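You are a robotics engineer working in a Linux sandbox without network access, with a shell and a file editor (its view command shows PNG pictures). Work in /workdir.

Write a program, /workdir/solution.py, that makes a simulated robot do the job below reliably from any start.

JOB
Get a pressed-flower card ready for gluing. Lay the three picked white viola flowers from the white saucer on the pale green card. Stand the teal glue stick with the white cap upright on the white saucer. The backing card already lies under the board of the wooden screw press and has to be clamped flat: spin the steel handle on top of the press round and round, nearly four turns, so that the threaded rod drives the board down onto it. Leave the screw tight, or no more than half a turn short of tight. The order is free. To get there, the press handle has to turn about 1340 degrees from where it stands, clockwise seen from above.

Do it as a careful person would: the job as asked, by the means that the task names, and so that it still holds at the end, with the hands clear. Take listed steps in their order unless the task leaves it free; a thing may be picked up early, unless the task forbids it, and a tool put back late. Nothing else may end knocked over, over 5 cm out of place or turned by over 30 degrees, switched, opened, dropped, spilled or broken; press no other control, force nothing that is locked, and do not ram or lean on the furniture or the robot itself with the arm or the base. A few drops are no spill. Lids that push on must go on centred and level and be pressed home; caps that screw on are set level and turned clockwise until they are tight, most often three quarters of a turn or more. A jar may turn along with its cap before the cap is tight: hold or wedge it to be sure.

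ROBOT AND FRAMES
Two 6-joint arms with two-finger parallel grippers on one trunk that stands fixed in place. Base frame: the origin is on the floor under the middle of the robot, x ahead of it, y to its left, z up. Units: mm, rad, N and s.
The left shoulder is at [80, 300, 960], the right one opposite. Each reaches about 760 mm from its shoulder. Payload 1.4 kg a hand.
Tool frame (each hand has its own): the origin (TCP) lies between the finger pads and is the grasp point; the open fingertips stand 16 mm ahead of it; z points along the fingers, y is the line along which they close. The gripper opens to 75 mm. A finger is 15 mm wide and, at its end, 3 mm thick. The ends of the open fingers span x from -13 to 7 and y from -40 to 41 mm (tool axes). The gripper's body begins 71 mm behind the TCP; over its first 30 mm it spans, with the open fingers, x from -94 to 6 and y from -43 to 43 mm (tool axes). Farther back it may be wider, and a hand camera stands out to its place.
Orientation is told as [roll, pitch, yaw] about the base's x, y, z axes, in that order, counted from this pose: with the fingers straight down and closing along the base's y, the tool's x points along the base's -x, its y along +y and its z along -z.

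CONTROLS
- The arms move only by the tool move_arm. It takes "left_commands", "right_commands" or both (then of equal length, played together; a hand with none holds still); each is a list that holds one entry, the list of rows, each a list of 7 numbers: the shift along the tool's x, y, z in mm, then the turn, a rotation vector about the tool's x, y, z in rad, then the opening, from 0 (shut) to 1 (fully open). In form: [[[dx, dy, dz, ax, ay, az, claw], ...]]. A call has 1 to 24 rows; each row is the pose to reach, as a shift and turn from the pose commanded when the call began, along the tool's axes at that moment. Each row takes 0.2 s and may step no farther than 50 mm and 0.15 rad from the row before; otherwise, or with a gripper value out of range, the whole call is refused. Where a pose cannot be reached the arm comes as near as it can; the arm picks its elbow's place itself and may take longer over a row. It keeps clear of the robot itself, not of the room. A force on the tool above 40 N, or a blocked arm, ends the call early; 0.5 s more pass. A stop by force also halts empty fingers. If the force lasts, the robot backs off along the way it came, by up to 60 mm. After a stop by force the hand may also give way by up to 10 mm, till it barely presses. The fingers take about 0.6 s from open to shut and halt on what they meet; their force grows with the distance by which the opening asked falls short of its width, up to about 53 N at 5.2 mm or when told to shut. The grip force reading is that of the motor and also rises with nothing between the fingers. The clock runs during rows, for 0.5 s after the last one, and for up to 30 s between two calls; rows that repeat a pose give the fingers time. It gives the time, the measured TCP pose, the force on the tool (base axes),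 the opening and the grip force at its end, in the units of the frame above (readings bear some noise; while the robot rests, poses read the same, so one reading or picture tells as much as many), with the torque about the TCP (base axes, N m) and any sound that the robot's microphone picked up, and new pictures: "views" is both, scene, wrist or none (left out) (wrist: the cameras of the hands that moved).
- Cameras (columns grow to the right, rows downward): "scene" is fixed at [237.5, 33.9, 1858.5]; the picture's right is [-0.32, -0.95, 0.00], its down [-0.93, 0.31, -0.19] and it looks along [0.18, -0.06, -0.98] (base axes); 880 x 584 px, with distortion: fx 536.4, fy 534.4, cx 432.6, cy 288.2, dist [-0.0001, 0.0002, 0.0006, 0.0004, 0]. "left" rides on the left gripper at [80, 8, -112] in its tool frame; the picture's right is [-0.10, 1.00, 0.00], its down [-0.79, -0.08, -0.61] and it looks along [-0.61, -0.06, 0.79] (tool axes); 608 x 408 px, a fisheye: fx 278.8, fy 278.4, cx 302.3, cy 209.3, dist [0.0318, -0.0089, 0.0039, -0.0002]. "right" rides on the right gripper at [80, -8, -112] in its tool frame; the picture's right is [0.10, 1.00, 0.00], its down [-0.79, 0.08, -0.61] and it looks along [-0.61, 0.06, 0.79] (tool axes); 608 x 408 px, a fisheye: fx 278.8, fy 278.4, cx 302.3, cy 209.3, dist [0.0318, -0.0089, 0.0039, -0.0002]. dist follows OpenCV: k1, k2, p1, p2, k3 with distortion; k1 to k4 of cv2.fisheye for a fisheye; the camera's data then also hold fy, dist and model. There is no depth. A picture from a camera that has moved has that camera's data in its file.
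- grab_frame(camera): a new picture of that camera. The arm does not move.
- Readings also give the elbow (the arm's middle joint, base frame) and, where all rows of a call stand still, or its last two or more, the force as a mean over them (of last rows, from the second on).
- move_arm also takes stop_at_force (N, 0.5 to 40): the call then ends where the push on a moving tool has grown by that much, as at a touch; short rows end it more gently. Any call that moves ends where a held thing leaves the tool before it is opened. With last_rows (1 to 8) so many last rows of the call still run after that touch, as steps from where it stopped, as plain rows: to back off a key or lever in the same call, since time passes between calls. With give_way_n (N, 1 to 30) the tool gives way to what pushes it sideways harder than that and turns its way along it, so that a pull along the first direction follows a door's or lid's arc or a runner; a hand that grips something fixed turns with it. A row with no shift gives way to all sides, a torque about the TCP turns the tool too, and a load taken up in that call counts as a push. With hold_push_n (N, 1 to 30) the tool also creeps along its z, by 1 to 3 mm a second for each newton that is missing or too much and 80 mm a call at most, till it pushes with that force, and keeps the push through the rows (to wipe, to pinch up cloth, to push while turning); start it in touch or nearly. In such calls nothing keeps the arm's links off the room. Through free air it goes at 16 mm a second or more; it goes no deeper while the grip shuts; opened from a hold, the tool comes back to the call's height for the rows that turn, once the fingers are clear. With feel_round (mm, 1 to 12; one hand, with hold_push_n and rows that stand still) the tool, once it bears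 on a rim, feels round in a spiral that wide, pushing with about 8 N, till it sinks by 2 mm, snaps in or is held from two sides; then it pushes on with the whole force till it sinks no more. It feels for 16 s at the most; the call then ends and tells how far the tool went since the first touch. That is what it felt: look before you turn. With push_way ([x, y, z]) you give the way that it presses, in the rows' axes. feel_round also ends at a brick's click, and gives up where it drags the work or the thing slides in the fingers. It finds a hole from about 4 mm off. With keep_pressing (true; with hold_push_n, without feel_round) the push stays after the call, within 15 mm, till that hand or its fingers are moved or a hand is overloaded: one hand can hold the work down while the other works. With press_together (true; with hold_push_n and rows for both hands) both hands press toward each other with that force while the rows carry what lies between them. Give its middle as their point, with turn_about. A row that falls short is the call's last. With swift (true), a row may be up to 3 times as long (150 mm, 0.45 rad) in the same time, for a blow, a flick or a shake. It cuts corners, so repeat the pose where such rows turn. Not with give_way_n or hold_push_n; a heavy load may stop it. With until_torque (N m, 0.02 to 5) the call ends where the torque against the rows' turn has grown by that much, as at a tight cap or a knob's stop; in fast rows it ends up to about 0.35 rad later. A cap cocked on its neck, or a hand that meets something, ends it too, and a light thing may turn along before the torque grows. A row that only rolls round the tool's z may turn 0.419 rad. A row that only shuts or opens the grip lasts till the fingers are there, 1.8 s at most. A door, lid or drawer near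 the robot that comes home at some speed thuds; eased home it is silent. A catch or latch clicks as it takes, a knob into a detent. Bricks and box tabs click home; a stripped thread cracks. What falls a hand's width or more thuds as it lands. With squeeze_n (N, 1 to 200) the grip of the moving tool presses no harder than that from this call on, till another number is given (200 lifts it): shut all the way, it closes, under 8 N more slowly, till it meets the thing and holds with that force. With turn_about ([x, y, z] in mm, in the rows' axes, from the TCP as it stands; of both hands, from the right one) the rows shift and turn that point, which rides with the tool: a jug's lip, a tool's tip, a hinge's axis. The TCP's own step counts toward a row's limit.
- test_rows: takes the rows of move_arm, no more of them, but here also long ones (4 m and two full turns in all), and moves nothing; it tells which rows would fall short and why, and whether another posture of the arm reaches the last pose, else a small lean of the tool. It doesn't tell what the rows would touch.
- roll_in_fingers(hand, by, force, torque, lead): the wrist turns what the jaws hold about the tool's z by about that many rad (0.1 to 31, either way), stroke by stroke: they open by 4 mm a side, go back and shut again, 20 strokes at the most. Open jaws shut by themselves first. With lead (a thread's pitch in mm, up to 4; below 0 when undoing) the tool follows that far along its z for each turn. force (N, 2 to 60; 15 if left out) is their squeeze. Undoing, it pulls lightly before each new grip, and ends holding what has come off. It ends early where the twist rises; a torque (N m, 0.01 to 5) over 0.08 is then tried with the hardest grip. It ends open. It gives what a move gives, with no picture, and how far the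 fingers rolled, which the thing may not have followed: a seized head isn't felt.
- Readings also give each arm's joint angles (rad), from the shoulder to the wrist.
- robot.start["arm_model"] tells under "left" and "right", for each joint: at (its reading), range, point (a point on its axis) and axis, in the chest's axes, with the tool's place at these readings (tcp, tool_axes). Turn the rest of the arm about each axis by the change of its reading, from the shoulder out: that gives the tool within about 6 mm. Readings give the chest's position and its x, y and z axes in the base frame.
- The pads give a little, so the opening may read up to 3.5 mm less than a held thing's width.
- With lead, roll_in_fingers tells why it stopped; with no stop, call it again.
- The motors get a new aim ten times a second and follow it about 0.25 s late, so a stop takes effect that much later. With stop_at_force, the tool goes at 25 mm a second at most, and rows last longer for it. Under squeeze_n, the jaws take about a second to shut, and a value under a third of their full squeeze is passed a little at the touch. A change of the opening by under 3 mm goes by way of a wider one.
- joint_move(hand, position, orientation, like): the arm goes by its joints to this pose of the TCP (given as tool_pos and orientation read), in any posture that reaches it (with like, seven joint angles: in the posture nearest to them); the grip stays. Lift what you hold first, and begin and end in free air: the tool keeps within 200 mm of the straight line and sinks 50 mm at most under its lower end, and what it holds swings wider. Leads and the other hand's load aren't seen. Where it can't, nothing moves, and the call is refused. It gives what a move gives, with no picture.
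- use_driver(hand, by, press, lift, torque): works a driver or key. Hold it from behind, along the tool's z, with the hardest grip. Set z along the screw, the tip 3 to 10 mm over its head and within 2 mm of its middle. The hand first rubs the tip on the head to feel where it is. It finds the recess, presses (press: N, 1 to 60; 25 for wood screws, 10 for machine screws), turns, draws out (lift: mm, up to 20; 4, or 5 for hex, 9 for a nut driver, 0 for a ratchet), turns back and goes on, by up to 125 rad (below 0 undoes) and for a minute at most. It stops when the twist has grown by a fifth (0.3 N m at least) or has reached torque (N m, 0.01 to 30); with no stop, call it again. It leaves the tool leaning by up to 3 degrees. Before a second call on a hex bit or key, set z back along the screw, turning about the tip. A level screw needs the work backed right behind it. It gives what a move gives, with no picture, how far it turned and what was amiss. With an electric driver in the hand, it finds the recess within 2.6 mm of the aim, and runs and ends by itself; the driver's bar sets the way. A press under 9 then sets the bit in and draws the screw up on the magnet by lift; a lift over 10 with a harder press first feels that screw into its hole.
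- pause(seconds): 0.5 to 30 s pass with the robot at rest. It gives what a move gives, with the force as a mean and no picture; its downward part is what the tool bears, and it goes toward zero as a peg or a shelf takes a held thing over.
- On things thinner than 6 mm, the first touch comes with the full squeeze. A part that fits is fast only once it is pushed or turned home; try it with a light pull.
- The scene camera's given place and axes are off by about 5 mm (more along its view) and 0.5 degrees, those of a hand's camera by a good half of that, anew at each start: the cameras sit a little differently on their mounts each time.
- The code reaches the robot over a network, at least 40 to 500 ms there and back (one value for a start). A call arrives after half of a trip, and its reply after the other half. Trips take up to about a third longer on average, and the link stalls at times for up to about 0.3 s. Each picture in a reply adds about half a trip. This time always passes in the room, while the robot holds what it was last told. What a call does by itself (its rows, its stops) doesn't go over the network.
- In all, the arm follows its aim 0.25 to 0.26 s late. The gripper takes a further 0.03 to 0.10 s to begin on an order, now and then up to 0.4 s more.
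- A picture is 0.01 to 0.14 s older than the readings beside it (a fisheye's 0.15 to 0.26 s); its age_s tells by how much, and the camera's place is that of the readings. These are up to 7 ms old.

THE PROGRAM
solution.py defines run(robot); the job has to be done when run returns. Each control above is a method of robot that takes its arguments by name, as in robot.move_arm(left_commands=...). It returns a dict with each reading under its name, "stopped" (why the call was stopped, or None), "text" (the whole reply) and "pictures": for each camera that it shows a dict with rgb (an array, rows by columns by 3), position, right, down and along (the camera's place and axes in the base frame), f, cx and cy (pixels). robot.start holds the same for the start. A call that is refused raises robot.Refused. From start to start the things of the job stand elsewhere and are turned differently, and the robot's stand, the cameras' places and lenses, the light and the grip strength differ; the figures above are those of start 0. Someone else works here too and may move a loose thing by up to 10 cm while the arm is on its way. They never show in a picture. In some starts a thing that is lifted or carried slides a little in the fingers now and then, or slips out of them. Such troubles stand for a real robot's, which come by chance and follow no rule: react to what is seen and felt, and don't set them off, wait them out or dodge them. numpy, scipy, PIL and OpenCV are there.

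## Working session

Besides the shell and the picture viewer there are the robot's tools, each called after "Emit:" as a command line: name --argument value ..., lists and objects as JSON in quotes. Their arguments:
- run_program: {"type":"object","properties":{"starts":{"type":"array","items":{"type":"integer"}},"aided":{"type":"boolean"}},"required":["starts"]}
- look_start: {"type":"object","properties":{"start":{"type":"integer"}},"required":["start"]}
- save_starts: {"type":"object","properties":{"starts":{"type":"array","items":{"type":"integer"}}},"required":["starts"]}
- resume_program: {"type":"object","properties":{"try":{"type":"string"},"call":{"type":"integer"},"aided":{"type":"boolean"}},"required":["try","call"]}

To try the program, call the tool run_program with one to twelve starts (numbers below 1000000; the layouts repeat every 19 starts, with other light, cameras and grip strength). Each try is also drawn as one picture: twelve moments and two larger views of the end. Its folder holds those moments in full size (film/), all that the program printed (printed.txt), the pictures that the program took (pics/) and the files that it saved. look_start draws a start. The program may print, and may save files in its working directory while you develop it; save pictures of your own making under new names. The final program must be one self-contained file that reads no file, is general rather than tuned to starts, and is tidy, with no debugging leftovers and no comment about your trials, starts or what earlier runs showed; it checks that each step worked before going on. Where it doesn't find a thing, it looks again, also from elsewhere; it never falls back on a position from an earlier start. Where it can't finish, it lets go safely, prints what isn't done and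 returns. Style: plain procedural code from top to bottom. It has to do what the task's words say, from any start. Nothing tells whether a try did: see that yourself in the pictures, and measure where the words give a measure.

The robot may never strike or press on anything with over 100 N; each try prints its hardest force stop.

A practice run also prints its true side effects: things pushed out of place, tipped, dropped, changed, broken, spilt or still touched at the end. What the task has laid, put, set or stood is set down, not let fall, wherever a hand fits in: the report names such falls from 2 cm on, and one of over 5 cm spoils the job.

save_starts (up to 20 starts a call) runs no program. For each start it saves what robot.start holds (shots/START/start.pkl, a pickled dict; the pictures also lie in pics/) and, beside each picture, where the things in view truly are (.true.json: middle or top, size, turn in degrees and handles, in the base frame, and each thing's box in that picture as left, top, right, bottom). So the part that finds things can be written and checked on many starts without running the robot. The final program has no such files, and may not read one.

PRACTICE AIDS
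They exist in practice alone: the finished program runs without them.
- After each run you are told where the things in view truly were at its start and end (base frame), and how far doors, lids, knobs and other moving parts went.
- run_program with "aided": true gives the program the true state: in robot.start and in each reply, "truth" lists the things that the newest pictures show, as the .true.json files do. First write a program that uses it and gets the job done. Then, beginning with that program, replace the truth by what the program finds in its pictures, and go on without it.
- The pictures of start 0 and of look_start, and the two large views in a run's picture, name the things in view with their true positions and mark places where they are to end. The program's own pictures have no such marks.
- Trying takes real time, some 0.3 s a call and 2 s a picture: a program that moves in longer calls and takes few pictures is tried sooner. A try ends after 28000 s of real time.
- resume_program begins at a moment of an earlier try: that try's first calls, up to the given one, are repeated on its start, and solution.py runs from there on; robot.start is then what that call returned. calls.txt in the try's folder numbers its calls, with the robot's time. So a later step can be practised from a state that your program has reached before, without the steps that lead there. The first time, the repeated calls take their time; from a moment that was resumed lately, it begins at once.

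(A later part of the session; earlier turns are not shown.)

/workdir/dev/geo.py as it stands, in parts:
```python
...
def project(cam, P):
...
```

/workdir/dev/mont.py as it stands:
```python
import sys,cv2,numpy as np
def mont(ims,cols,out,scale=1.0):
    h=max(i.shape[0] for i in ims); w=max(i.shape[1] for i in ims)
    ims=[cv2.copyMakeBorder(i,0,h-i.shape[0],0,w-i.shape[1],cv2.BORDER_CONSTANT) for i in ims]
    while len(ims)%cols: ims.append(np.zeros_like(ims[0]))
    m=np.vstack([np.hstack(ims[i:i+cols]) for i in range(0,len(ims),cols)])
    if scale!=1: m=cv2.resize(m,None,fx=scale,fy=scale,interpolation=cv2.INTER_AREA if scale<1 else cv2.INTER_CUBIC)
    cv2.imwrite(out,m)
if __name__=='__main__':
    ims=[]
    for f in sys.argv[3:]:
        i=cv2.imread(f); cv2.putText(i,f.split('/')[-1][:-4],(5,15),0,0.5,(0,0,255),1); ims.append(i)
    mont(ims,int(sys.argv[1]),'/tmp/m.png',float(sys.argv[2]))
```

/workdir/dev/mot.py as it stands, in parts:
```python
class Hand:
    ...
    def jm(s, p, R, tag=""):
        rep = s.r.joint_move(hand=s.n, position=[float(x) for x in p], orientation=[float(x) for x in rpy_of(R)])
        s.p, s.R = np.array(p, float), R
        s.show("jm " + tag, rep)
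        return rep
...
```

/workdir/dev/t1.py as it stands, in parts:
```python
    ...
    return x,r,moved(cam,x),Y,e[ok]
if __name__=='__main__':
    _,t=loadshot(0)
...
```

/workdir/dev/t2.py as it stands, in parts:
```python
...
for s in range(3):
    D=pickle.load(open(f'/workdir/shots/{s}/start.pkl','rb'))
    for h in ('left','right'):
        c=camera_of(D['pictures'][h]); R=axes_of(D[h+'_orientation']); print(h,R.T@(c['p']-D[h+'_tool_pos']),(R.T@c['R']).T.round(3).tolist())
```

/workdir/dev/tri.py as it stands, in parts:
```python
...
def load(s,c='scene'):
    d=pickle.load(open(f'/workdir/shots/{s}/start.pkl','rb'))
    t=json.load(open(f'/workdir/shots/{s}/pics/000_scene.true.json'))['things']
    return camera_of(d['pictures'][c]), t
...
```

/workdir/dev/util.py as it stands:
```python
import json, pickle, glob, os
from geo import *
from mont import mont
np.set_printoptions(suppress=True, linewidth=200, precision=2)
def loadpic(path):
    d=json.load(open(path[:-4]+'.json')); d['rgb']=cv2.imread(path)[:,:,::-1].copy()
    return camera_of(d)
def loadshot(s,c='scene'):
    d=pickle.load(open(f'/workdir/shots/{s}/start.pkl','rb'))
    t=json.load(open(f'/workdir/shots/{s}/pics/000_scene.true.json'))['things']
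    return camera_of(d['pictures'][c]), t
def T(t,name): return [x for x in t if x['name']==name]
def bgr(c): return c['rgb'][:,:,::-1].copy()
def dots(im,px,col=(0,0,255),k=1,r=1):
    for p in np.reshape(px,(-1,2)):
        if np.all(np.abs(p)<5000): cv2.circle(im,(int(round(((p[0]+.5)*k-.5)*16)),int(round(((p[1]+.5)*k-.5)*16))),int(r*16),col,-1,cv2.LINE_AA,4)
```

View /tmp/m.png

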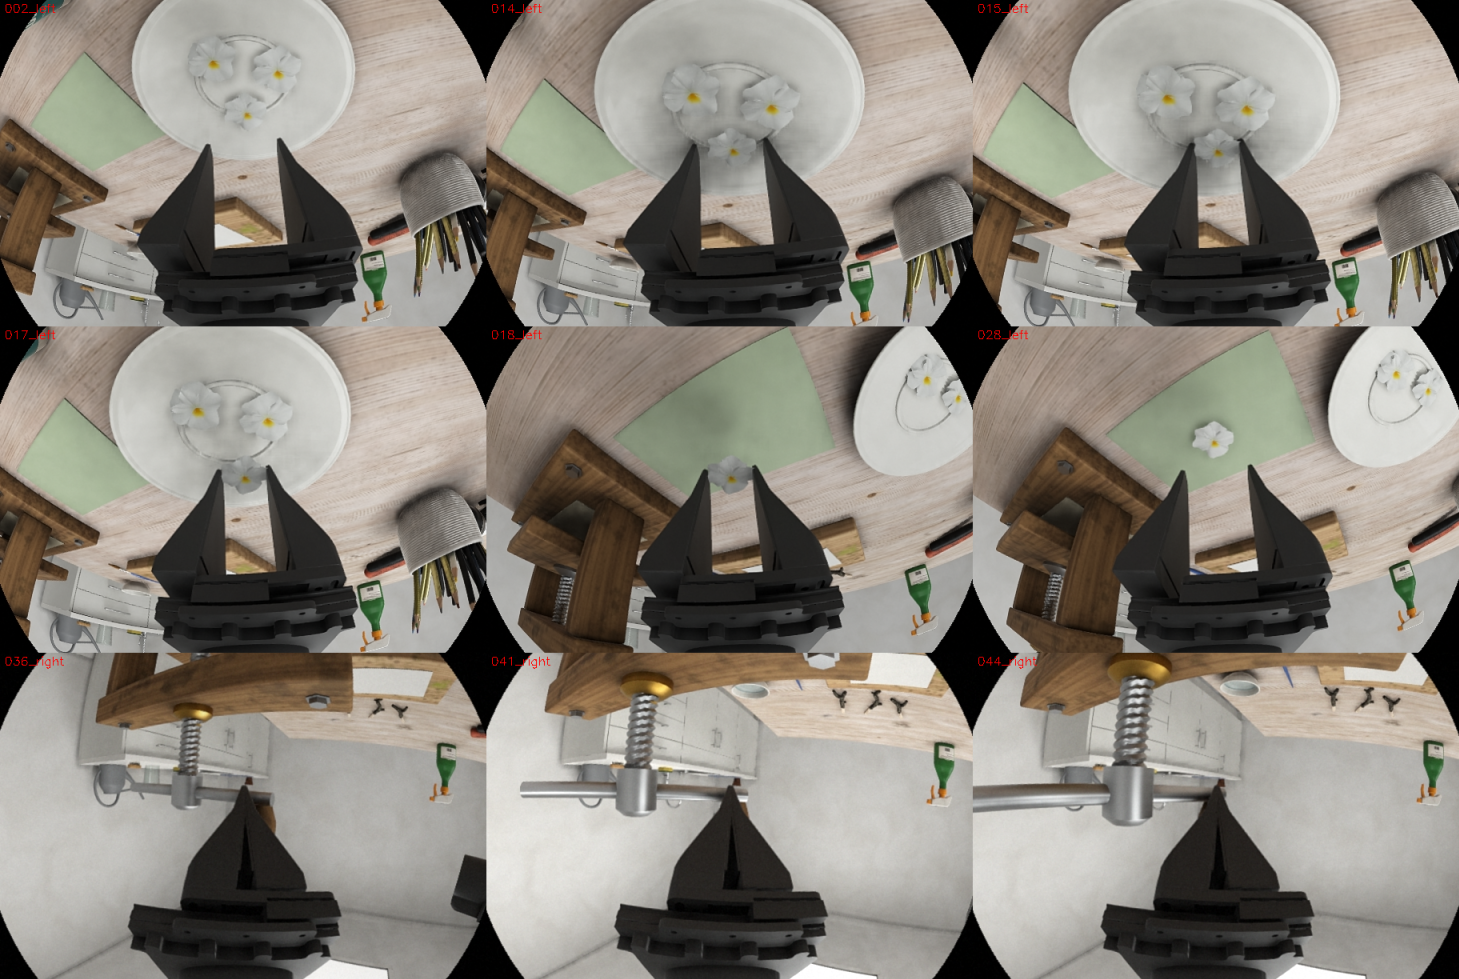

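Emit:
save_starts --starts '[19,20,21,22,23,24,25,26,27,28,29,30,31,32,33,34,35,36,37,38]'

```text
shots/19: start.pkl, pics/000_scene.true.json, pics/000_right.true.json, pics/000_left.true.json
shots/20: start.pkl, pics/000_scene.true.json, pics/000_right.true.json, pics/000_left.true.json
shots/21: start.pkl, pics/000_scene.true.json, pics/000_right.true.json, pics/000_left.true.json
shots/22: start.pkl, pics/000_scene.true.json, pics/000_right.true.json, pics/000_left.true.json
shots/23: start.pkl, pics/000_scene.true.json, pics/000_right.true.json, pics/000_left.true.json
shots/24: start.pkl, pics/000_scene.true.json, pics/000_right.true.json, pics/000_left.true.json
shots/25: start.pkl, pics/000_scene.true.json, pics/000_right.true.json, pics/000_left.true.json
shots/26: start.pkl, pics/000_scene.true.json, pics/000_right.true.json, pics/000_left.true.json
shots/27: start.pkl, pics/000_scene.true.json, pics/000_right.true.json, pics/000_left.true.json
shots/28: start.pkl, pics/000_scene.true.json, pics/000_right.true.json, pics/000_left.true.json
shots/29: start.pkl, pics/000_scene.true.json, pics/000_right.true.json, pics/000_left.true.json
shots/30: start.pkl, pics/000_scene.true.json, pics/000_right.true.json, pics/000_left.true.json
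shots/31: start.pkl, pics/000_scene.true.json, pics/000_right.true.json, pics/000_left.true.json
shots/32: start.pkl, pics/000_scene.true.json, pics/000_right.true.json, pics/000_left.true.json
shots/33: start.pkl, pics/000_scene.true.json, pics/000_right.true.json, pics/000_left.true.json
shots/34: start.pkl, pics/000_scene.true.json, pics/000_right.true.json, pics/000_left.true.json
shots/35: start.pkl, pics/000_scene.true.json, pics/000_right.true.json, pics/000_left.true.json
shots/36: start.pkl, pics/000_scene.true.json, pics/000_right.true.json, pics/000_left.true.json
shots/37: start.pkl, pics/000_scene.true.json, pics/000_right.true.json, pics/000_left.true.json
shots/38: start.pkl, pics/000_scene.true.json, pics/000_right.true.json, pics/000_left.true.json
```

```bash
cd /workdir/dev && cat > t3.py <<'E'
from util import *
def med(cam,P):
    p=project(cam,P).round().astype(int); h,w=cam['rgb'].shape[:2]
    ok=(p[:,0]>=0)&(p[:,0]<w)&(p[:,1]>=0)&(p[:,1]<h); p=p[ok]
    return np.median(cam['rgb'][p[:,1],p[:,0]].astype(float),0)
rng=np.random.default_rng(0)
rows=[]
for s in range(39):
    cam,t=loadshot(s)
    S=np.array(T(t,'saucer')[0]['centre']); C=np.array(T(t,'green mount board')[0]['top']); P=np.array(T(t,'press handle')[0]['pivot'])*[1,1,0]
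    d=lambda r:np.c_[rng.uniform(-r,r,(400,2)),np.zeros(400)]
    f=lambda v:[np.log(v[1]/v[0]),np.log(v[2]/v[1]),v[1]]
    r=f(med(cam,S+[120,110,-10]+d(25)))+f(med(cam,S+d(45)))+f(med(cam,C+d(25)))+f(med(cam,P+[0,0,900]+d(45)))
    rows.append(r)
    if s>=19: print(s,cam['p'],cam['fx'],S,C,P)
rows=np.array(rows)
for n,k in (('wood',0),('saucer',3),('card',6),('press',9)):
    a=rows[:,k:k+3]; print(n,'abs',a.min(0),np.median(a,0),a.max(0))
    b=a-rows[:,:3]; b[:,2]=a[:,2]/rows[:,2]; print(n,'   rel',b.min(0),np.median(b,0),b.max(0))
mont([cv2.resize(bgr(loadshot(s)[0]),None,fx=.42,fy=.42,interpolation=cv2.INTER_AREA) for s in range(19,39)],5,'/tmp/m.png')
E
python3 t3.py
```

```text
19 [ 255.3  -49.6 1858.6] 602.4 [354. 184. 770.] [450.  47. 761.] [ 622. -113.    0.]
20 [ 109.6   82.6 2184. ] 790.9 [424. 184. 770.] [512. -14. 761.] [ 693. -113.    0.]
21 [ 338.4 -214.7 1827.8] 790.9 [389. 219. 770.] [511. 122. 761.] [658. -78.   0.]
22 [ 303.   -88.7 1859. ] 786.1 [354. 184. 770.] [464.  45. 761.] [ 622. -113.    0.]
23 [ 166.4 -174.9 1819.5] 697.8 [354. 184. 770.] [518.  88. 761.] [ 622. -113.    0.]
24 [ 182.  -259.2 1811.9] 790.9 [318. 148. 770.] [460.   6. 761.] [ 587. -148.    0.]
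25 [  32.9   -5.4 1800.3] 567.9 [354. 184. 770.] [480.  64. 761.] [ 622. -113.    0.]
26 [ 507.8 -288.5 1816.9] 790.9 [424. 184. 770.] [521.  26. 761.] [ 693. -113.    0.]
27 [ 288.9 -217.7 1840.2] 790.9 [318. 148. 770.] [381. -50. 761.] [ 587. -148.    0.]
28 [ 208.1   99.3 1845.2] 524.3 [389. 219. 770.] [494. 107. 761.] [658. -78.   0.]
29 [ 144.1  118.7 1826.4] 509.1 [389. 148. 770.] [491.   7. 761.] [ 658. -148.    0.]
30 [ 193.9   70.2 1842.5] 533.9 [389. 219. 770.] [545. 103. 761.] [658. -78.   0.]
31 [ 205.9   34.  1854.2] 542.7 [354. 184. 770.] [426.  -6. 761.] [ 622. -113.    0.]
32 [ 207.9  -96.9 1842.7] 703.0 [283. 184. 770.] [406.  71. 761.] [ 552. -113.    0.]
33 [ 252.4   88.2 1871.2] 555.2 [354. 255. 770.] [513. 148. 761.] [622. -42.   0.]
34 [ 156.1   85.9 1839.9] 518.7 [354. 184. 770.] [486.  43. 761.] [ 622. -113.    0.]
35 [ 339.1 -271.8 1797.8] 790.9 [389. 219. 770.] [542. 153. 761.] [658. -78.   0.]
36 [ 188.5  100.5 1844.7] 515.0 [354. 184. 770.] [522. 100. 761.] [ 622. -113.    0.]
37 [ 496.4  312.4 1800.7] 716.7 [318. 148. 770.] [482.  49. 761.] [ 587. -148.    0.]
38 [  99.3  -25.  1824.5] 555.1 [354. 184. 770.] [450.  47. 761.] [ 622. -113.    0.]
wood abs [-0.16 -0.18 25.  ] [ -0.07  -0.05 144.5 ] [  0.07   0.04 206.  ]
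wood    rel [0. 0. 1.] [0. 0. 1.] [0. 0. 1.]
saucer abs [ -0.11  -0.12 152.  ] [ -0.01  -0.04 196.  ] [  0.04   0.02 236.  ]
saucer    rel [-0.02 -0.04  1.08] [0.06 0.03 1.32] [0.1  0.07 6.6 ]
card abs [ -0.05  -0.28 131.  ] [  0.06  -0.18 178.  ] [  0.12  -0.1  216.  ]
card    rel [ 0.06 -0.18  1.  ] [ 0.12 -0.1   1.18] [ 0.17 -0.08  5.84]
press abs [-0.39 -0.55 58.  ] [-0.26 -0.39 81.  ] [ -0.21  -0.32 105.  ]
press    rel [-0.29 -0.42  0.41] [-0.2  -0.35  0.55] [-0.15 -0.26  2.67]
```

View /tmp/m.png

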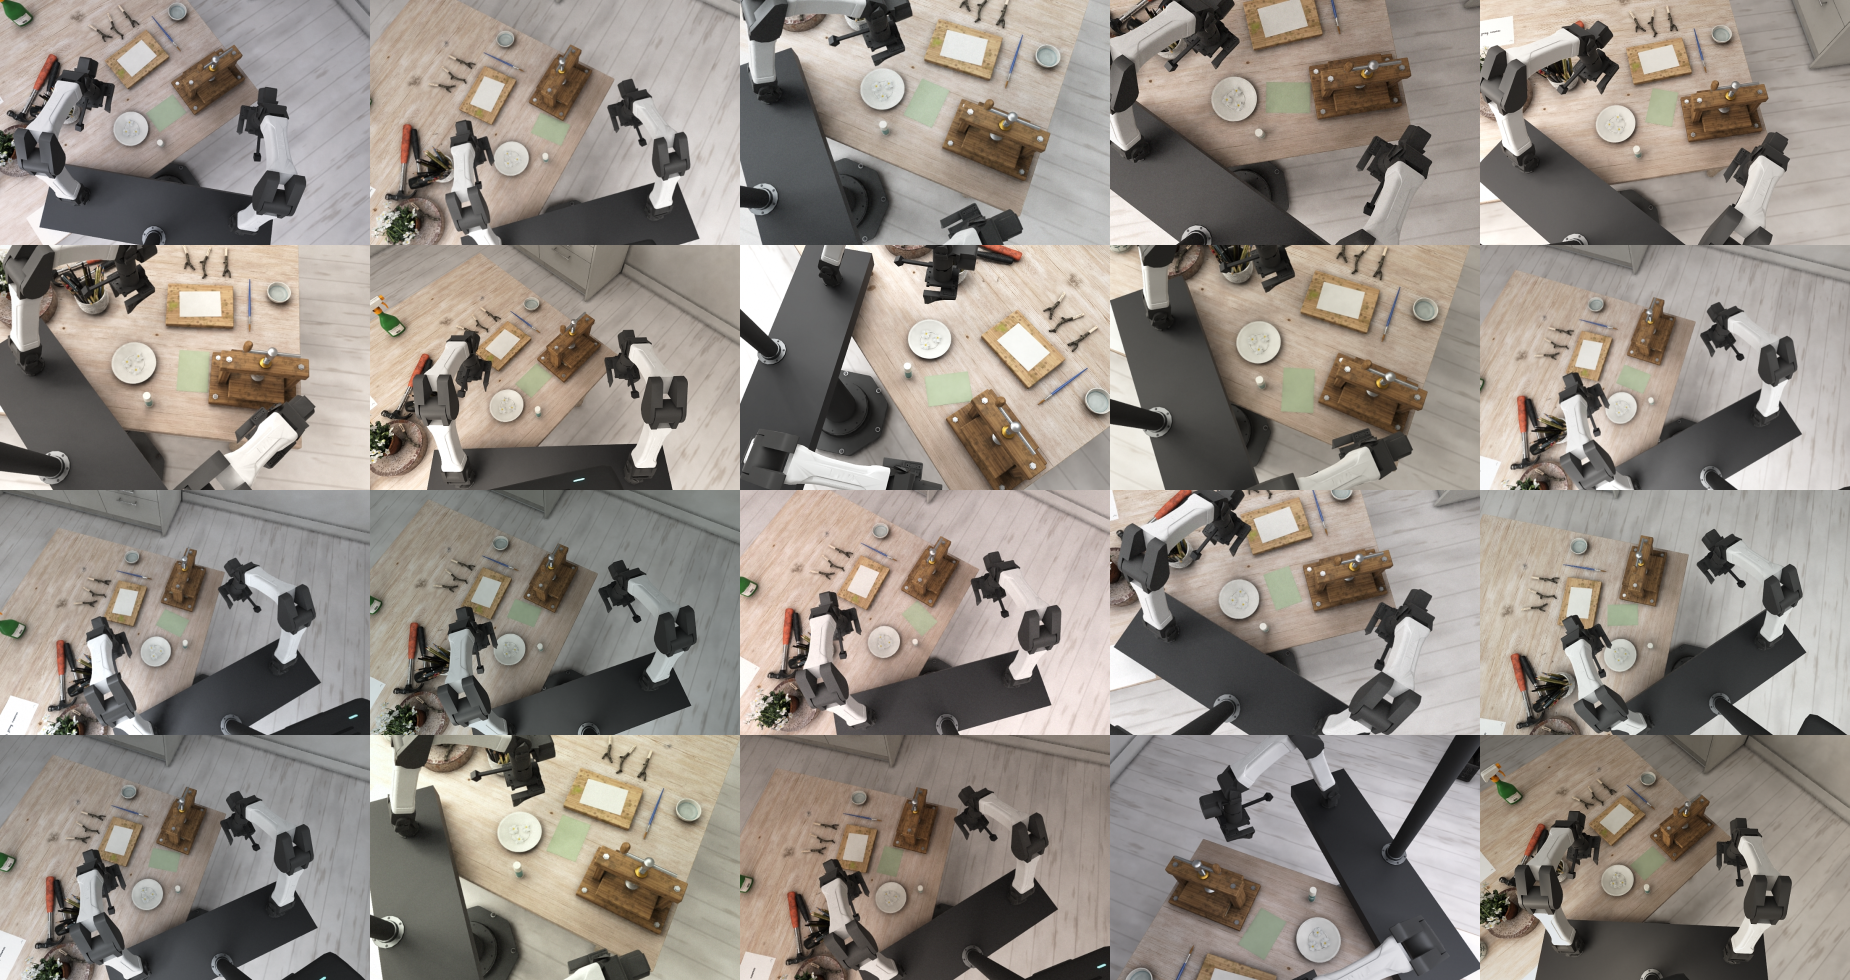

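```bash
cd /workdir/dev && cat > p0_head.py <<'E'
"""Get a pressed-flower card ready for gluing.

The left hand lays the three violas on the green card and stands the glue stick on the saucer.
The right hand turns the press handle, half a turn a stroke. Lengths are in mm, angles in rad.
"""
import re

import cv2
import numpy as np
from scipy import ndimage
from scipy.optimize import least_squares
from scipy.spatial.transform import Rotation

# Sizes of the things. Heights count from the table top.
TABLE = 760.0
SAUCER_RADIUS, SAUCER_RIM, SAUCER_FLOOR = 74.5, 19.0, 6.0
CARD_HALF, CARD_TOP = np.array([74.0, 52.5]), 1.0
FLOWER_RADIUS, FLOWER_EYE = 15.5, 4.0
STICK_RADIUS, STICK_LENGTH, STICK_LABEL = 12.0, 97.0, (8.0, 64.0)
PRESS_BOXES = np.array([[[-138, -89, 0], [138, 89, 21]],
                        [[-124, -26, 153], [124, 26, 178]],
                        [[88, -20, 21], [112, 20, 153]],
                        [[-112, -20, 21], [-88, 20, 153]]], float)
BAR_HALF, BAR_LOWEST, KNOB_ARM, KNOB_RADIUS, KNOB_SPAN = 76.0, 210.0, 68.0, 11.0, (5.0, 46.0)
THREAD_LEAD = 10.0
TURN_ASKED = np.radians(1340)

UP = np.array([0.0, 0.0, 1.0])
FINGERS_DOWN = np.diag([-1.0, 1.0, -1.0])


# ---------------------------------------------------------------- geometry

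def norm(v):
    return np.linalg.norm(v, axis=-1)


def unit(v):
    return v / (norm(v)[..., None] + 1e-12)


def wrap(angle):
    return (angle + np.pi) % (2 * np.pi) - np.pi


def turn(vector):
    return Rotation.from_rotvec(vector).as_matrix()


def turn_of(axes):
    return Rotation.from_matrix(axes).as_rotvec()


def level(angle):
    """Horizontal unit vectors at these angles."""
    return np.stack([np.cos(angle), np.sin(angle), np.zeros_like(angle)], -1)


def bearing(v):
    return np.arctan2(v[..., 1], v[..., 0])


def at_height(xy, height):
    return np.array([xy[0], xy[1], TABLE + height])


def aim(heading, lean):
    """Tool axes with the fingers leaning from straight down toward a heading, closing level."""
    return turn(heading * UP) @ turn([0, -lean, 0]) @ FINGERS_DOWN

E
cat > p1_see.py <<'E'

# ---------------------------------------------------------------- cameras

def camera_of(picture):
    """A picture's camera model and its colours, taken relative to the picture's usual tone."""
    u, _, vt = np.linalg.svd(np.array([picture["right"], picture["down"], picture["along"]], float).T)
    tone = np.log(cv2.GaussianBlur(picture["rgb"].astype(np.float32), (0, 0), 0.7) + 12)
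    some = tone[::4, ::4].reshape(-1, 3)
    some = some[some[:, 1] > np.percentile(some[:, 1], 55)]
    r, g, b = np.moveaxis(tone - np.median(some, 0).astype(np.float32), 2, 0)
    black = (np.maximum(r, g) < -0.75) & (np.abs(r - b) < 0.22)
    position = np.array(picture["position"], float)
    return dict(position=position, axes=u @ vt, pivot=position,
                focus=np.array([picture["f"], picture.get("fy", picture["f"])]),
                centre=np.array([picture["cx"], picture["cy"]]),
                dist=np.array(picture.get("dist", np.zeros(5)), float),
                fisheye=picture.get("model") == "fisheye",
                red=r, white=b, warm=r - b, teal=np.minimum(g, b) - r, yellow=np.minimum(r, g) - b,
                green=np.minimum(1.5 * (g - r) + 0.04, g - 0.5 * (r + b)), black=black,
                clear=1.0 - cv2.dilate(black.astype(np.float32), np.ones((3, 3))))


def corrected(cam, error):
    """The camera once its carrier is raised by error[0] and tilted by error[1:] about the pivot."""
    tilt = turn([error[1], error[2], 0.0])
    pivot = cam["pivot"] + error[0] * UP
    return dict(cam, pivot=pivot, axes=tilt @ cam["axes"],
                position=pivot + tilt @ (cam["position"] - cam["pivot"]))


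def lens(cam, t2):
    k = cam["dist"]
    if cam["fisheye"]:
        return 1 + t2 * (k[0] + t2 * (k[1] + t2 * (k[2] + t2 * k[3])))
    return 1 + t2 * (k[0] + t2 * (k[1] + t2 * k[4]))


def project(cam, points):
    q = (points - cam["position"]) @ cam["axes"]
    r = norm(q[..., :2]) + 1e-9
    t = np.arctan2(r, q[..., 2]) if cam["fisheye"] else r / np.maximum(q[..., 2], 1.0)
    t = np.minimum(t, 1.6)
    return q[..., :2] * (t * lens(cam, t * t) / r)[..., None] * cam["focus"] + cam["centre"]


def rays(cam, pixels):
    q = (pixels - cam["centre"]) / cam["focus"]
    t = d = norm(q)
    for _ in range(6):
        t = d / lens(cam, t * t)
    t = (t if cam["fisheye"] else np.arctan(t))[..., None]
    return np.concatenate([unit(q) * np.sin(t), np.cos(t)], -1) @ cam["axes"].T


def on_level(cam, pixels, height):
    """Where the pixels' rays meet the level at this height over the table."""
    way = rays(cam, pixels)
    return cam["position"] + way * ((TABLE + height - cam["position"][2]) / np.minimum(way[..., 2], -1e-3))[..., None]


def sample(image, pixels):
    return ndimage.map_coordinates(image, [pixels[..., 1], pixels[..., 0]], order=1, cval=0.0)


def plan_view(cam, colour, around, reach, height, step):
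    """A colour map laid out on a level grid: the grid's points, the values and where they are seen."""
    line = np.arange(-reach, reach + step, step)
    grid = at_height(around, height) + np.stack([*np.meshgrid(line, line), np.zeros((len(line),) * 2)], -1)
    pixels = project(cam, grid)
    return grid, sample(cam[colour], pixels).astype(np.float32), sample(cam["clear"], pixels) > 0.9


def silhouette(cam, bodies, shrink=1):
    """A mask of the picture that convex bodies, given by points, cover."""
    mask = np.zeros([n // shrink for n in cam["white"].shape], np.uint8)
    for points in bodies:
        hull = cv2.convexHull((project(cam, points) * 16 / shrink).astype(np.int32))
        cv2.fillConvexPoly(mask, hull, 1, cv2.LINE_8, 4)
    return mask > 0


def fit_outline(cam, colour, outline, pose, widths, contrast, doubt):
    """Fit a thing's pose and the camera's error to the edges where a colour falls off outward.

    outline(pose, cam) gives points on the thing's edges, points a little farther along these edges
    and points a little outside. doubt is the spread of the camera's error: height and tilt.
    """
    count = len(pose)
    x = np.r_[pose, 0.0, 0.0, 0.0]
    prior = np.array([doubt[0], doubt[1], doubt[1]])
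    for width in widths:
        view = corrected(cam, x[count:])
        here, ahead, outside = (project(view, p) for p in outline(x[:count], view))
        across = unit(ahead - here)[:, ::-1] * [1, -1]
        across *= np.sign(np.sum(across * (outside - here), 1))[:, None]
        steps = np.arange(-width - 1.5, width + 1.51, 0.25)
        probes = here[:, None] + across[:, None] * steps[:, None]
        values, clear = sample(cam[colour], probes), sample(cam["clear"], probes) > 0.9
        fall = (values[:, :-10] - values[:, 10:]) * (clear[:, :-10] & clear[:, 10:])
        steps = steps[5:-5]
        best = np.argmax(fall * (1 - 0.4 * (steps / width) ** 2), 1)
        peak = fall[np.arange(len(best)), best]
        weight = np.clip(fall - 0.6 * peak[:, None], 0, None) * (np.abs(steps - steps[best][:, None]) < 2)
        edge = here + across * (np.sum(weight * steps, 1) / (weight.sum(1) + 1e-9))[:, None]
        seen = clear.all(1) & (norm(outside - here) > 0)
        found = seen & (peak > contrast)
        if found.sum() < 15:
            return None

        def misfit(y, found=found, edge=edge, across=across, view=view):
            model = project(corrected(cam, y[count:]), outline(y[:count], view)[0])
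            return np.r_[np.sum((model - edge) * across, 1)[found], y[count:] / prior]

        result = least_squares(misfit, x, loss="cauchy", f_scale=max(0.5, width / 4), x_scale="jac", max_nfev=15)
        x = result.x
    good = np.sum(np.abs(result.fun[:-3]) < 1.2)
    return dict(pose=x[:count], error=x[count:], share=good / seen.sum(), extent=good / len(seen))


# ---------------------------------------------------------------- finding the things

def saucer_outline(pose, cam):
    angles = np.linspace(0, 2 * np.pi, 120, endpoint=False)
    middle = at_height(pose, SAUCER_RIM)
    return (middle + SAUCER_RADIUS * level(angles), middle + SAUCER_RADIUS * level(angles + 0.01),
            middle + (SAUCER_RADIUS + 2) * level(angles))


def find_saucer(cam, around, reach, doubt):
    """The saucer is a round of the right size that is whiter than what surrounds it."""
    step = 3.0
    grid, white, seen = plan_view(cam, "white", around, reach + 100, SAUCER_RIM, step)
    white = np.where(seen, cv2.GaussianBlur(white, (0, 0), 0.7), np.nan)
    rim, size = int(100 / step), len(white)

    def shifted(offset):
        column, row = rim + np.round(offset[:2] / step).astype(int)
        return white[row:row + size - 2 * rim, column:column + size - 2 * rim]

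    scores = []
    for radius in SAUCER_RADIUS * np.array([0.88, 0.94, 1.0, 1.06, 1.12] if doubt[1] > 0.04 else [1.0]):
        scores.append(sum(np.nan_to_num(np.clip(shifted((radius - 7) * way) - shifted((radius + 6) * way), -0.2, 0.12))
                          for way in level(np.linspace(0, 2 * np.pi, 40, endpoint=False))))
    score = np.max(scores, 0)
    for _ in range(3):
        row, column = np.unravel_index(np.argmax(cv2.GaussianBlur(score, (0, 0), 1)), score.shape)
        fit = fit_outline(cam, "white", saucer_outline, grid[row + rim, column + rim, :2],
                          (14, 7, 3, 2) if cam["fisheye"] else (5, 3, 2), 0.04, doubt)
        if fit and fit["share"] > 0.7 and fit["extent"] > 0.35:
            return fit
        cv2.circle(score, (int(column), int(row)), 10, -9.0, -1)
    return None


def card_point(pose, local):
    return at_height(pose, CARD_TOP) + local[..., :1] * level(pose[2]) + local[..., 1:] * level(pose[2] + np.pi / 2)


def card_outline(pose, cam):
    line = np.linspace(-0.92, 0.92, 24)
    sides = [(side * np.eye(2)[axis], np.eye(2)[1 - axis]) for axis in (0, 1) for side in (-1, 1)]
    edge = np.concatenate([(out + line[:, None] * along) * CARD_HALF for out, along in sides])
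    out, along = np.repeat(np.array(sides), len(line), 0).transpose(1, 0, 2)
    return card_point(pose, edge), card_point(pose, edge + along), card_point(pose, edge + 2 * out)


def find_card(cam, around, reach, doubt):
    """The card is a pale green oblong of the right size."""
    step = 3.0
    grid, green, seen = plan_view(cam, "green", around, reach + 100, CARD_TOP, step)
    pale = sample(cam["white"], project(cam, grid)) > -0.75
    vote = (np.clip((green - 0.055) / 0.03, -0.6, 1) * (seen & pale)).astype(np.float32)
    line = np.arange(-32, 33) * step
    offsets = np.stack([*np.meshgrid(line, line), np.zeros((len(line),) * 2)], -1)
    best = (0.0, None)
    for yaw in np.radians(np.arange(0, 180, 5)):
        excess = np.maximum(np.abs(offsets @ level(yaw)) - CARD_HALF[0],
                            np.abs(offsets @ level(yaw + np.pi / 2)) - CARD_HALF[1])
        score = cv2.filter2D(vote, -1, ((excess < 0) - 1.0 * (np.abs(excess - 6) < 6)).astype(np.float32),
                             borderType=cv2.BORDER_CONSTANT)
        spot = np.unravel_index(np.argmax(score), score.shape)
        if score[spot] > best[0]:
            best = (score[spot], np.r_[grid[spot][:2], yaw])
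    if best[0] * step ** 2 < 1.2 * np.prod(CARD_HALF):
        return None
    fit = fit_outline(cam, "green", card_outline, best[1], (14, 7, 3, 2.5) if cam["fisheye"] else (5, 3, 2.5), 0.03, doubt)
    return fit if fit and fit["share"] > 0.45 and fit["extent"] > 0.3 else None


def press_point(pose, local):
    return at_height(pose, 0.0) + local @ turn(pose[2] * UP).T


def box_edges(box, spacing=12.0):
    """Points along a box's edges, each with the edge's direction and the normals of its two faces."""
    found = []
    for axis in range(3):
        first, second = (axis + 1) % 3, (axis + 2) % 3
        for side1, side2 in ((0, 0), (0, 1), (1, 0), (1, 1)):
            for t in np.arange(box[0, axis] + spacing / 2, box[1, axis], spacing):
                point = np.zeros(3)
                point[[axis, first, second]] = t, box[side1, first], box[side2, second]
                found.append([point, np.eye(3)[axis], (2 * side1 - 1) * np.eye(3)[first], (2 * side2 - 1) * np.eye(3)[second]])
    return np.array(found)


def press_outline(cam, pose):
    """The outline function for those edges of the press that stand free as this camera sees it."""
    eye = (cam["position"] - at_height(pose, 0.0)) @ turn(pose[2] * UP)
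    point, along, face1, face2 = np.concatenate([box_edges(box) for box in PRESS_BOXES]).transpose(1, 0, 2)
    free = np.sum((eye - point) * face1, 1) * np.sum((eye - point) * face2, 1) < 0
    outside = point + 3 * (face1 + face2)
    board_room = np.array([[[-85, -75, 21], [85, 75, 80]]], float)
    for low, high in np.concatenate([PRESS_BOXES, board_room]):
        cuts = np.sort(np.array([low - eye, high - eye])[:, None] / (outside - eye + 1e-9), 0)
        free &= cuts[0].max(1) > cuts[1].min(1)
    return lambda p, _: [press_point(p, q[free]) for q in (point, point + along, outside)]


def with_brown(cam):
    return dict(cam, brown=np.minimum(cam["warm"], 0.25 - cam["white"] * 0.4))


def fit_press(cam, pose, doubt):
    cam = with_brown(cam)
    fit = dict(pose=pose, error=np.zeros(3))
    for widths in ((16, 10), (6, 3, 2)) if cam["fisheye"] else ((8, 5), (3, 2)):
        outline = press_outline(corrected(cam, fit["error"]), fit["pose"])
        fit = fit_outline(cam, "brown", outline, fit["pose"], widths, 0.08, doubt, fit["error"])
        if not fit:
            return None
    return fit if fit["share"] > 0.5 else None


def find_press(cam, doubt):
    """The press is the largest dark brown thing; its shape gives its place and turn."""
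    brown = cv2.morphologyEx(((cam["warm"] > 0.3) & (cam["white"] < -0.8)).astype(np.uint8), cv2.MORPH_OPEN, np.ones((3, 3)))
    vote = np.where(brown, 1.0, -0.7 * cam["clear"])[::2, ::2]
    count, _, stats, middles = cv2.connectedComponentsWithStats(brown)
    corners = [np.array(np.meshgrid(*box.T)).reshape(3, -1).T for box in PRESS_BOXES]

    def overlap(pose):
        mask = silhouette(cam, [press_point(pose, c) for c in corners], 2)
        return vote[:mask.shape[0], :mask.shape[1]][mask].sum()

    tried = []
    for blob in 1 + np.argsort(-stats[1:count, cv2.CC_STAT_AREA])[:2]:
        spot = on_level(cam, middles[blob], 70.0)
        pose = max((np.r_[spot[:2], yaw] for yaw in np.radians(np.arange(0, 180, 10))), key=overlap)
        pose = climb(overlap, pose, np.array([24.0, 24.0, 0.16]), 4)
        tried.append((overlap(pose), pose))
    return fit_press(cam, max(tried, key=lambda t: t[0])[1], doubt) if tried else None


def climb(score, x, steps, halvings):
    """Pattern search for the highest score."""
    best = score(x)
    for _ in range(halvings):
        for _ in range(12):
            value, y = max(((score(x + d), x + d) for d in np.r_[np.diag(steps), -np.diag(steps)]), key=lambda t: t[0])
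            if value <= best:
                break
            best, x = value, y
        steps = steps / 2
    return x


def find_knob(cam, press, bar_height):
    """The bearing of the handle's wooden knob from the screw, or None."""
    angles = np.radians(np.arange(0, 360, 1.0))
    feet = at_height(press, bar_height) + KNOB_ARM * level(angles)
    side = level(bearing(feet - cam["position"]) + np.pi / 2)
    brown = with_brown(cam)["brown"]

    def tone(spots):
        points = np.array([feet + s * side + z * UP for s, z in spots])
        pixels = project(cam, points)
        clear = sample(cam["clear"], pixels)
        return np.sum(np.clip(sample(brown, pixels), 0, 0.45) * clear, 0) / (clear.sum(0) + 1.0)

    low, high = KNOB_SPAN
    inside = tone([(s, z) for s in np.linspace(-8, 8, 5) for z in np.linspace(low + 6, high - 3, 8)])
    around = tone([(s, z) for s in (-14, 14) for z in np.linspace(low + 4, high, 6)]
                  + [(s, z) for s in (-5, 0, 5) for z in (low - 5, low - 8, high + 6, high + 9)])
    score = ndimage.gaussian_filter1d(inside - around, 2, mode="wrap")
    return angles[np.argmax(score)] if score.max() > 0.15 else None


def find_flowers(cam, height_at):
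    """A flower is a small bright yellow eye amid white petals. height_at tells what it lies on."""
    yellow = cam["yellow"]
    peaks = (yellow == cv2.dilate(yellow, np.ones((7, 7)))) & (yellow > 0.15)
    ring = level(np.linspace(0, 2 * np.pi, 16, endpoint=False))
    found = []
    for row, column in np.argwhere(peaks & (cam["red"] > -0.75)):
        pixel = np.array([column, row], float)
        eye = on_level(cam, pixel, FLOWER_EYE + 3)
        if norm(eye - cam["position"]) > (420 if cam["fisheye"] else 2000):
            continue
        height = height_at(eye) + FLOWER_EYE
        eye = on_level(cam, pixel, height)
        petals = project(cam, eye + np.concatenate([7 * ring, 10 * ring]))
        petals = petals[sample(cam["clear"], petals) > 0.9]
        if len(petals) < 16:
            continue
        tint, red = sample(yellow, petals), np.median(sample(cam["red"], petals))
        rise = yellow[row, column] - np.median(tint)
        if (np.percentile(tint, 70) > 0.05 or np.percentile(sample(cam["warm"], petals), 60) > 0.07 or red < -0.8
                or rise < (0.35 if cam["fisheye"] else 0.12) or cam["red"][row, column] < red - 0.22):
            continue
        near = project(cam, eye + np.concatenate([r * ring for r in (0.7, 1.5, 2.3, 3.1)]))
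        weight = np.clip(sample(yellow, near) - np.median(tint) - 0.4 * rise, 1e-6, None) * np.repeat([1, 2, 3, 4], 16)
        eye = on_level(cam, weight @ near / weight.sum(), height)
        if all(norm(eye - other) > 12 for other in found):
            found.append(eye)
    return found
E
python3 - <<'E'
s=open('/workdir/dev/p1_see.py').read()
s=s.replace("def fit_outline(cam, colour, outline, pose, widths, contrast, doubt):","def fit_outline(cam, colour, outline, pose, widths, contrast, doubt, error=(0.0, 0.0, 0.0)):")
s=s.replace("x = np.r_[pose, 0.0, 0.0, 0.0]","x = np.r_[pose, error]")
s=s.replace("outline(pose, cam) gives","outline(pose) gives").replace("outline(x[:count], view))","outline(x[:count]))").replace("outline(y[:count], view)[0]","outline(y[:count])[0]").replace(", across=across, view=view):",", across=across):")
s=s.replace("def saucer_outline(pose, cam)","def saucer_outline(pose)").replace("def card_outline(pose, cam)","def card_outline(pose)").replace("lambda p, _:","lambda p:")
open('/workdir/dev/p1_see.py','w').write(s)
E
cat > t4.py <<'E'
import json,pickle,time,sys
exec(open('p0_head.py').read()+open('p1_see.py').read())
np.set_printoptions(suppress=True, linewidth=200, precision=1)
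def T(t,name): return [x for x in t if x['name']==name]
def shot(s):
    return pickle.load(open(f'/workdir/shots/{s}/start.pkl','rb')), json.load(open(f'/workdir/shots/{s}/pics/000_scene.true.json'))['things']
def rep(f,true,yaw=None):
    if not f: return 'NONE'
    r=str(f['pose'][:2]-true[:2])
    if yaw is not None: r+=' y%.0f'%(np.degrees(wrap(2*(f['pose'][2]-np.radians(yaw))))/2)
    return r+' e'+str(f['error']*[1,57.3,57.3])+' %.2f/%.2f'%(f['share'],f['extent'])
if __name__=='__main__':
  for s in range(39):
    d,t=shot(s); t0=time.time()
    cam=camera_of(d['pictures']['scene'])
    S=np.array(T(t,'saucer')[0]['centre']); C=T(t,'green mount board')[0]; P=np.array(T(t,'press handle')[0]['pivot'])
    fs=find_saucer(cam,[450,50],400,(1,0.001)); fc=find_card(cam,[450,50],400,(1,0.001)); fp=find_press(cam,(1,0.001))
    fl=find_flowers(cam,lambda p:6)
    fl=[f for f in fl if norm(f[:2]-[450,50])<350]
    ex=lambda x:re.sub(r' e\[.*?\]','',x)
    print(s,'S',ex(rep(fs,S)),'C',ex(rep(fc,C['top'],C['yaw']+3)),'P',ex(rep(fp,P,135)),'F',len(fl),sum(norm(f-S)<50 for f in fl),'%.1fs'%(time.time()-t0))
E
python3 t4.py
```

```text
0 S [5.9 5.6] 1.00/0.94 C [5.2 6.2] y0 1.00/1.00 P [8.  8.4] y0 0.71/0.53 F 3 3 0.5s
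1 S [2.3 0.9] 1.00/1.00 C [0.9 2. ] y-0 0.94/0.94 P [2.2 3.8] y0 0.71/0.59 F 3 3 0.5s
2 S [ 1.9 -5.2] 1.00/0.78 C [ 2.2 -4.4] y1 1.00/1.00 P [ 1.  -3.1] y0 0.80/0.55 F 3 3 0.5s
3 S [-3.5  6.9] 1.00/0.77 C [-3.   8.2] y0 0.90/0.90 P [-0.8 13.3] y2 0.58/0.30 F 3 3 0.5s
4 S [ 5.1 -1.2] 1.00/1.00 C [ 4.9 -2. ] y-1 1.00/1.00 P [ 3.8 -1.9] y-0 0.72/0.47 F 3 3 0.5s
5 S [-5.4  0.1] 1.00/0.86 C [-4.8  1.1] y1 0.91/0.91 P [-6.1  2.6] y-0 0.84/0.58 F 3 3 0.5s
6 S [-3.3  5.5] 1.00/0.93 C [-5.9  5.8] y-0 1.00/1.00 P [-2.9  4.3] y-1 0.93/0.68 F 3 3 0.5s
7 S [11.1  7.3] 1.00/0.78 C [11.1  6.8] y0 1.00/1.00 P [7.7 7.1] y0 0.82/0.46 F 3 3 0.5s
8 S [-0.6 -5.9] 1.00/0.81 C [-2.8 -7.3] y-0 1.00/1.00 P [-3.4 -5.8] y0 0.70/0.51 F 3 3 0.5s
9 S [-7.1 -4.4] 1.00/0.82 C [-7.8 -5.6] y0 1.00/1.00 P [-9.7 -3.5] y0 0.86/0.74 F 3 3 0.5s
10 S [0.6 0.9] 1.00/1.00 C [-1.5  1. ] y-0 1.00/1.00 P [ 3.6 -0.2] y-0 0.79/0.51 F 3 3 0.5s
11 S [ 0.4 -6.4] 1.00/0.73 C [ 1.  -6.8] y-1 0.99/0.99 P [-0.3 -6.6] y-0 0.77/0.53 F 3 3 0.5s
12 S [-3.9  8.9] 1.00/0.81 C [-6.   9.1] y0 0.98/0.98 P [-3.1  9.2] y-1 0.88/0.63 F 3 3 0.5s
13 S [-1.1 11.6] 1.00/0.54 C [-1.2  8.3] y-0 1.00/1.00 P [-3.5  8.7] y-0 0.74/0.47 F 3 3 0.5s
14 S [-1.8  4.6] 1.00/0.78 C [-4.3  3.3] y-1 0.98/0.98 P [-5.3  3.3] y-1 0.87/0.58 F 3 3 0.5s
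15 S [-2.3  0.8] 1.00/1.00 C [-5.8  0.9] y-0 0.95/0.95 P [-3.8 -1.4] y-0 0.93/0.83 F 3 3 0.4s
16 S [-7.9 -6.1] 1.00/0.83 C [-9.1 -6.6] y-0 1.00/1.00 P [-7.  -8.1] y-1 0.79/0.55 F 3 3 0.4s
17 S [10.5 -5.4] 1.00/0.89 C [10.4 -5. ] y0 0.91/0.91 P [ 9.4 -4.3] y-0 0.72/0.51 F 3 3 0.4s
18 S [-5.7 10.5] 1.00/0.93 C [-7.4 10. ] y-0 1.00/1.00 P [-6.4 12.7] y0 0.96/0.85 F 3 3 0.5s
19 S [-0.4  5.6] 1.00/0.87 C [-1.5  5.1] y-0 1.00/1.00 P [-1.7  6.3] y-0 0.70/0.50 F 3 3 0.5s
20 S [-7.8 -6. ] 1.00/0.92 C [-11.7  -4.8] y-0 0.92/0.92 P [-6.5 -4.6] y0 0.69/0.56 F 3 3 0.5s
21 S [-12.6   8.1] 1.00/0.84 C [-12.2   9.8] y0 1.00/1.00 P [-14.3   9.4] y-0 0.86/0.64 F 3 3 0.5s
22 S [ 0.9 -0.8] 1.00/0.86 C [ 0.4 -0.8] y0 1.00/1.00 P [0.7 2. ] y0 0.71/0.57 F 3 3 0.5s
23 S [ 4.  -3.2] 1.00/0.79 C [ 3.  -4.4] y-1 1.00/1.00 P [ 0.9 -3.9] y-0 0.88/0.66 F 3 3 0.5s
24 S [-8.2 10.5] 1.00/0.72 C [-8.9  9.6] y1 0.92/0.92 P [-11.4   9.7] y-0 0.81/0.50 F 3 3 0.5s
25 S [-8.2  4.1] 1.00/0.97 C [-7.9  5.9] y0 1.00/1.00 P [-5.3  6.3] y-0 0.96/0.66 F 3 3 0.4s
26 S [3.7 4.5] 1.00/0.76 C [5.5 4.8] y1 0.96/0.96 P [5.5 7.1] y0 0.95/0.53 F 3 3 0.5s
27 S [-0.8  4.6] 1.00/0.83 C [-0.5  4.5] y0 1.00/1.00 P [-1.3  5.9] y0 0.81/0.53 F 3 3 0.5s
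28 S [3.  3.8] 0.99/0.90 C [1.7 3.4] y0 1.00/1.00 P [4.1 4.2] y0 0.68/0.57 F 3 3 0.4s
29 S [  5.  -13.5] 1.00/1.00 C [  3.9 -13.7] y-0 1.00/1.00 P [  4.1 -13.5] y0 0.92/0.72 F 3 3 0.4s
30 S [-6.5 -1.3] 1.00/0.91 C [-7.3 -2.3] y-1 0.99/0.99 P [-8.2 -0.4] y0 0.62/0.51 F 3 3 0.4s
31 S [-3.7 -4.7] 1.00/0.93 C [-6.1 -3.5] y0 0.98/0.98 P [-3.5 -3.6] y0 0.70/0.54 F 3 3 0.5s
32 S [ 3.8 -3.5] 1.00/0.65 C [ 2.4 -4.5] y-0 1.00/1.00 P [ 1.6 -2.3] y0 0.85/0.59 F 3 3 0.5s
33 S [-1.8 -2.9] 1.00/0.73 C [-1.9 -2.2] y-0 0.97/0.97 P [-0.8 -0.7] y0 0.76/0.57 F 3 3 0.5s
34 S [-0.4 -4. ] 1.00/1.00 C [-2.9 -3.1] y1 0.95/0.95 P [ 1.1 -2.9] y0 0.70/0.54 F 3 3 0.5s
35 S [-0.5  2.2] 1.00/0.81 C [  0.4 -14.2] y0 1.00/1.00 P [-1.9 -5.6] y-0 0.92/0.67 F 3 3 0.5s
36 S [ 0.3 -8.2] 1.00/0.97 C [ 1.9 -8.1] y-0 0.88/0.88 P [ 0.2 -7.9] y0 0.88/0.64 F 3 3 0.5s
37 S [ 5.4 -2.9] 1.00/0.85 C [ 3.1 -3.4] y-1 1.00/1.00 P [ 1.4 -6.8] y-0 0.78/0.71 F 3 3 0.5s
38 S [5.1 6.7] 1.00/0.89 C [1.1 6.1] y0 1.00/1.00 P [2.5 6.3] y-1 0.79/0.57 F 3 3 0.5s
```

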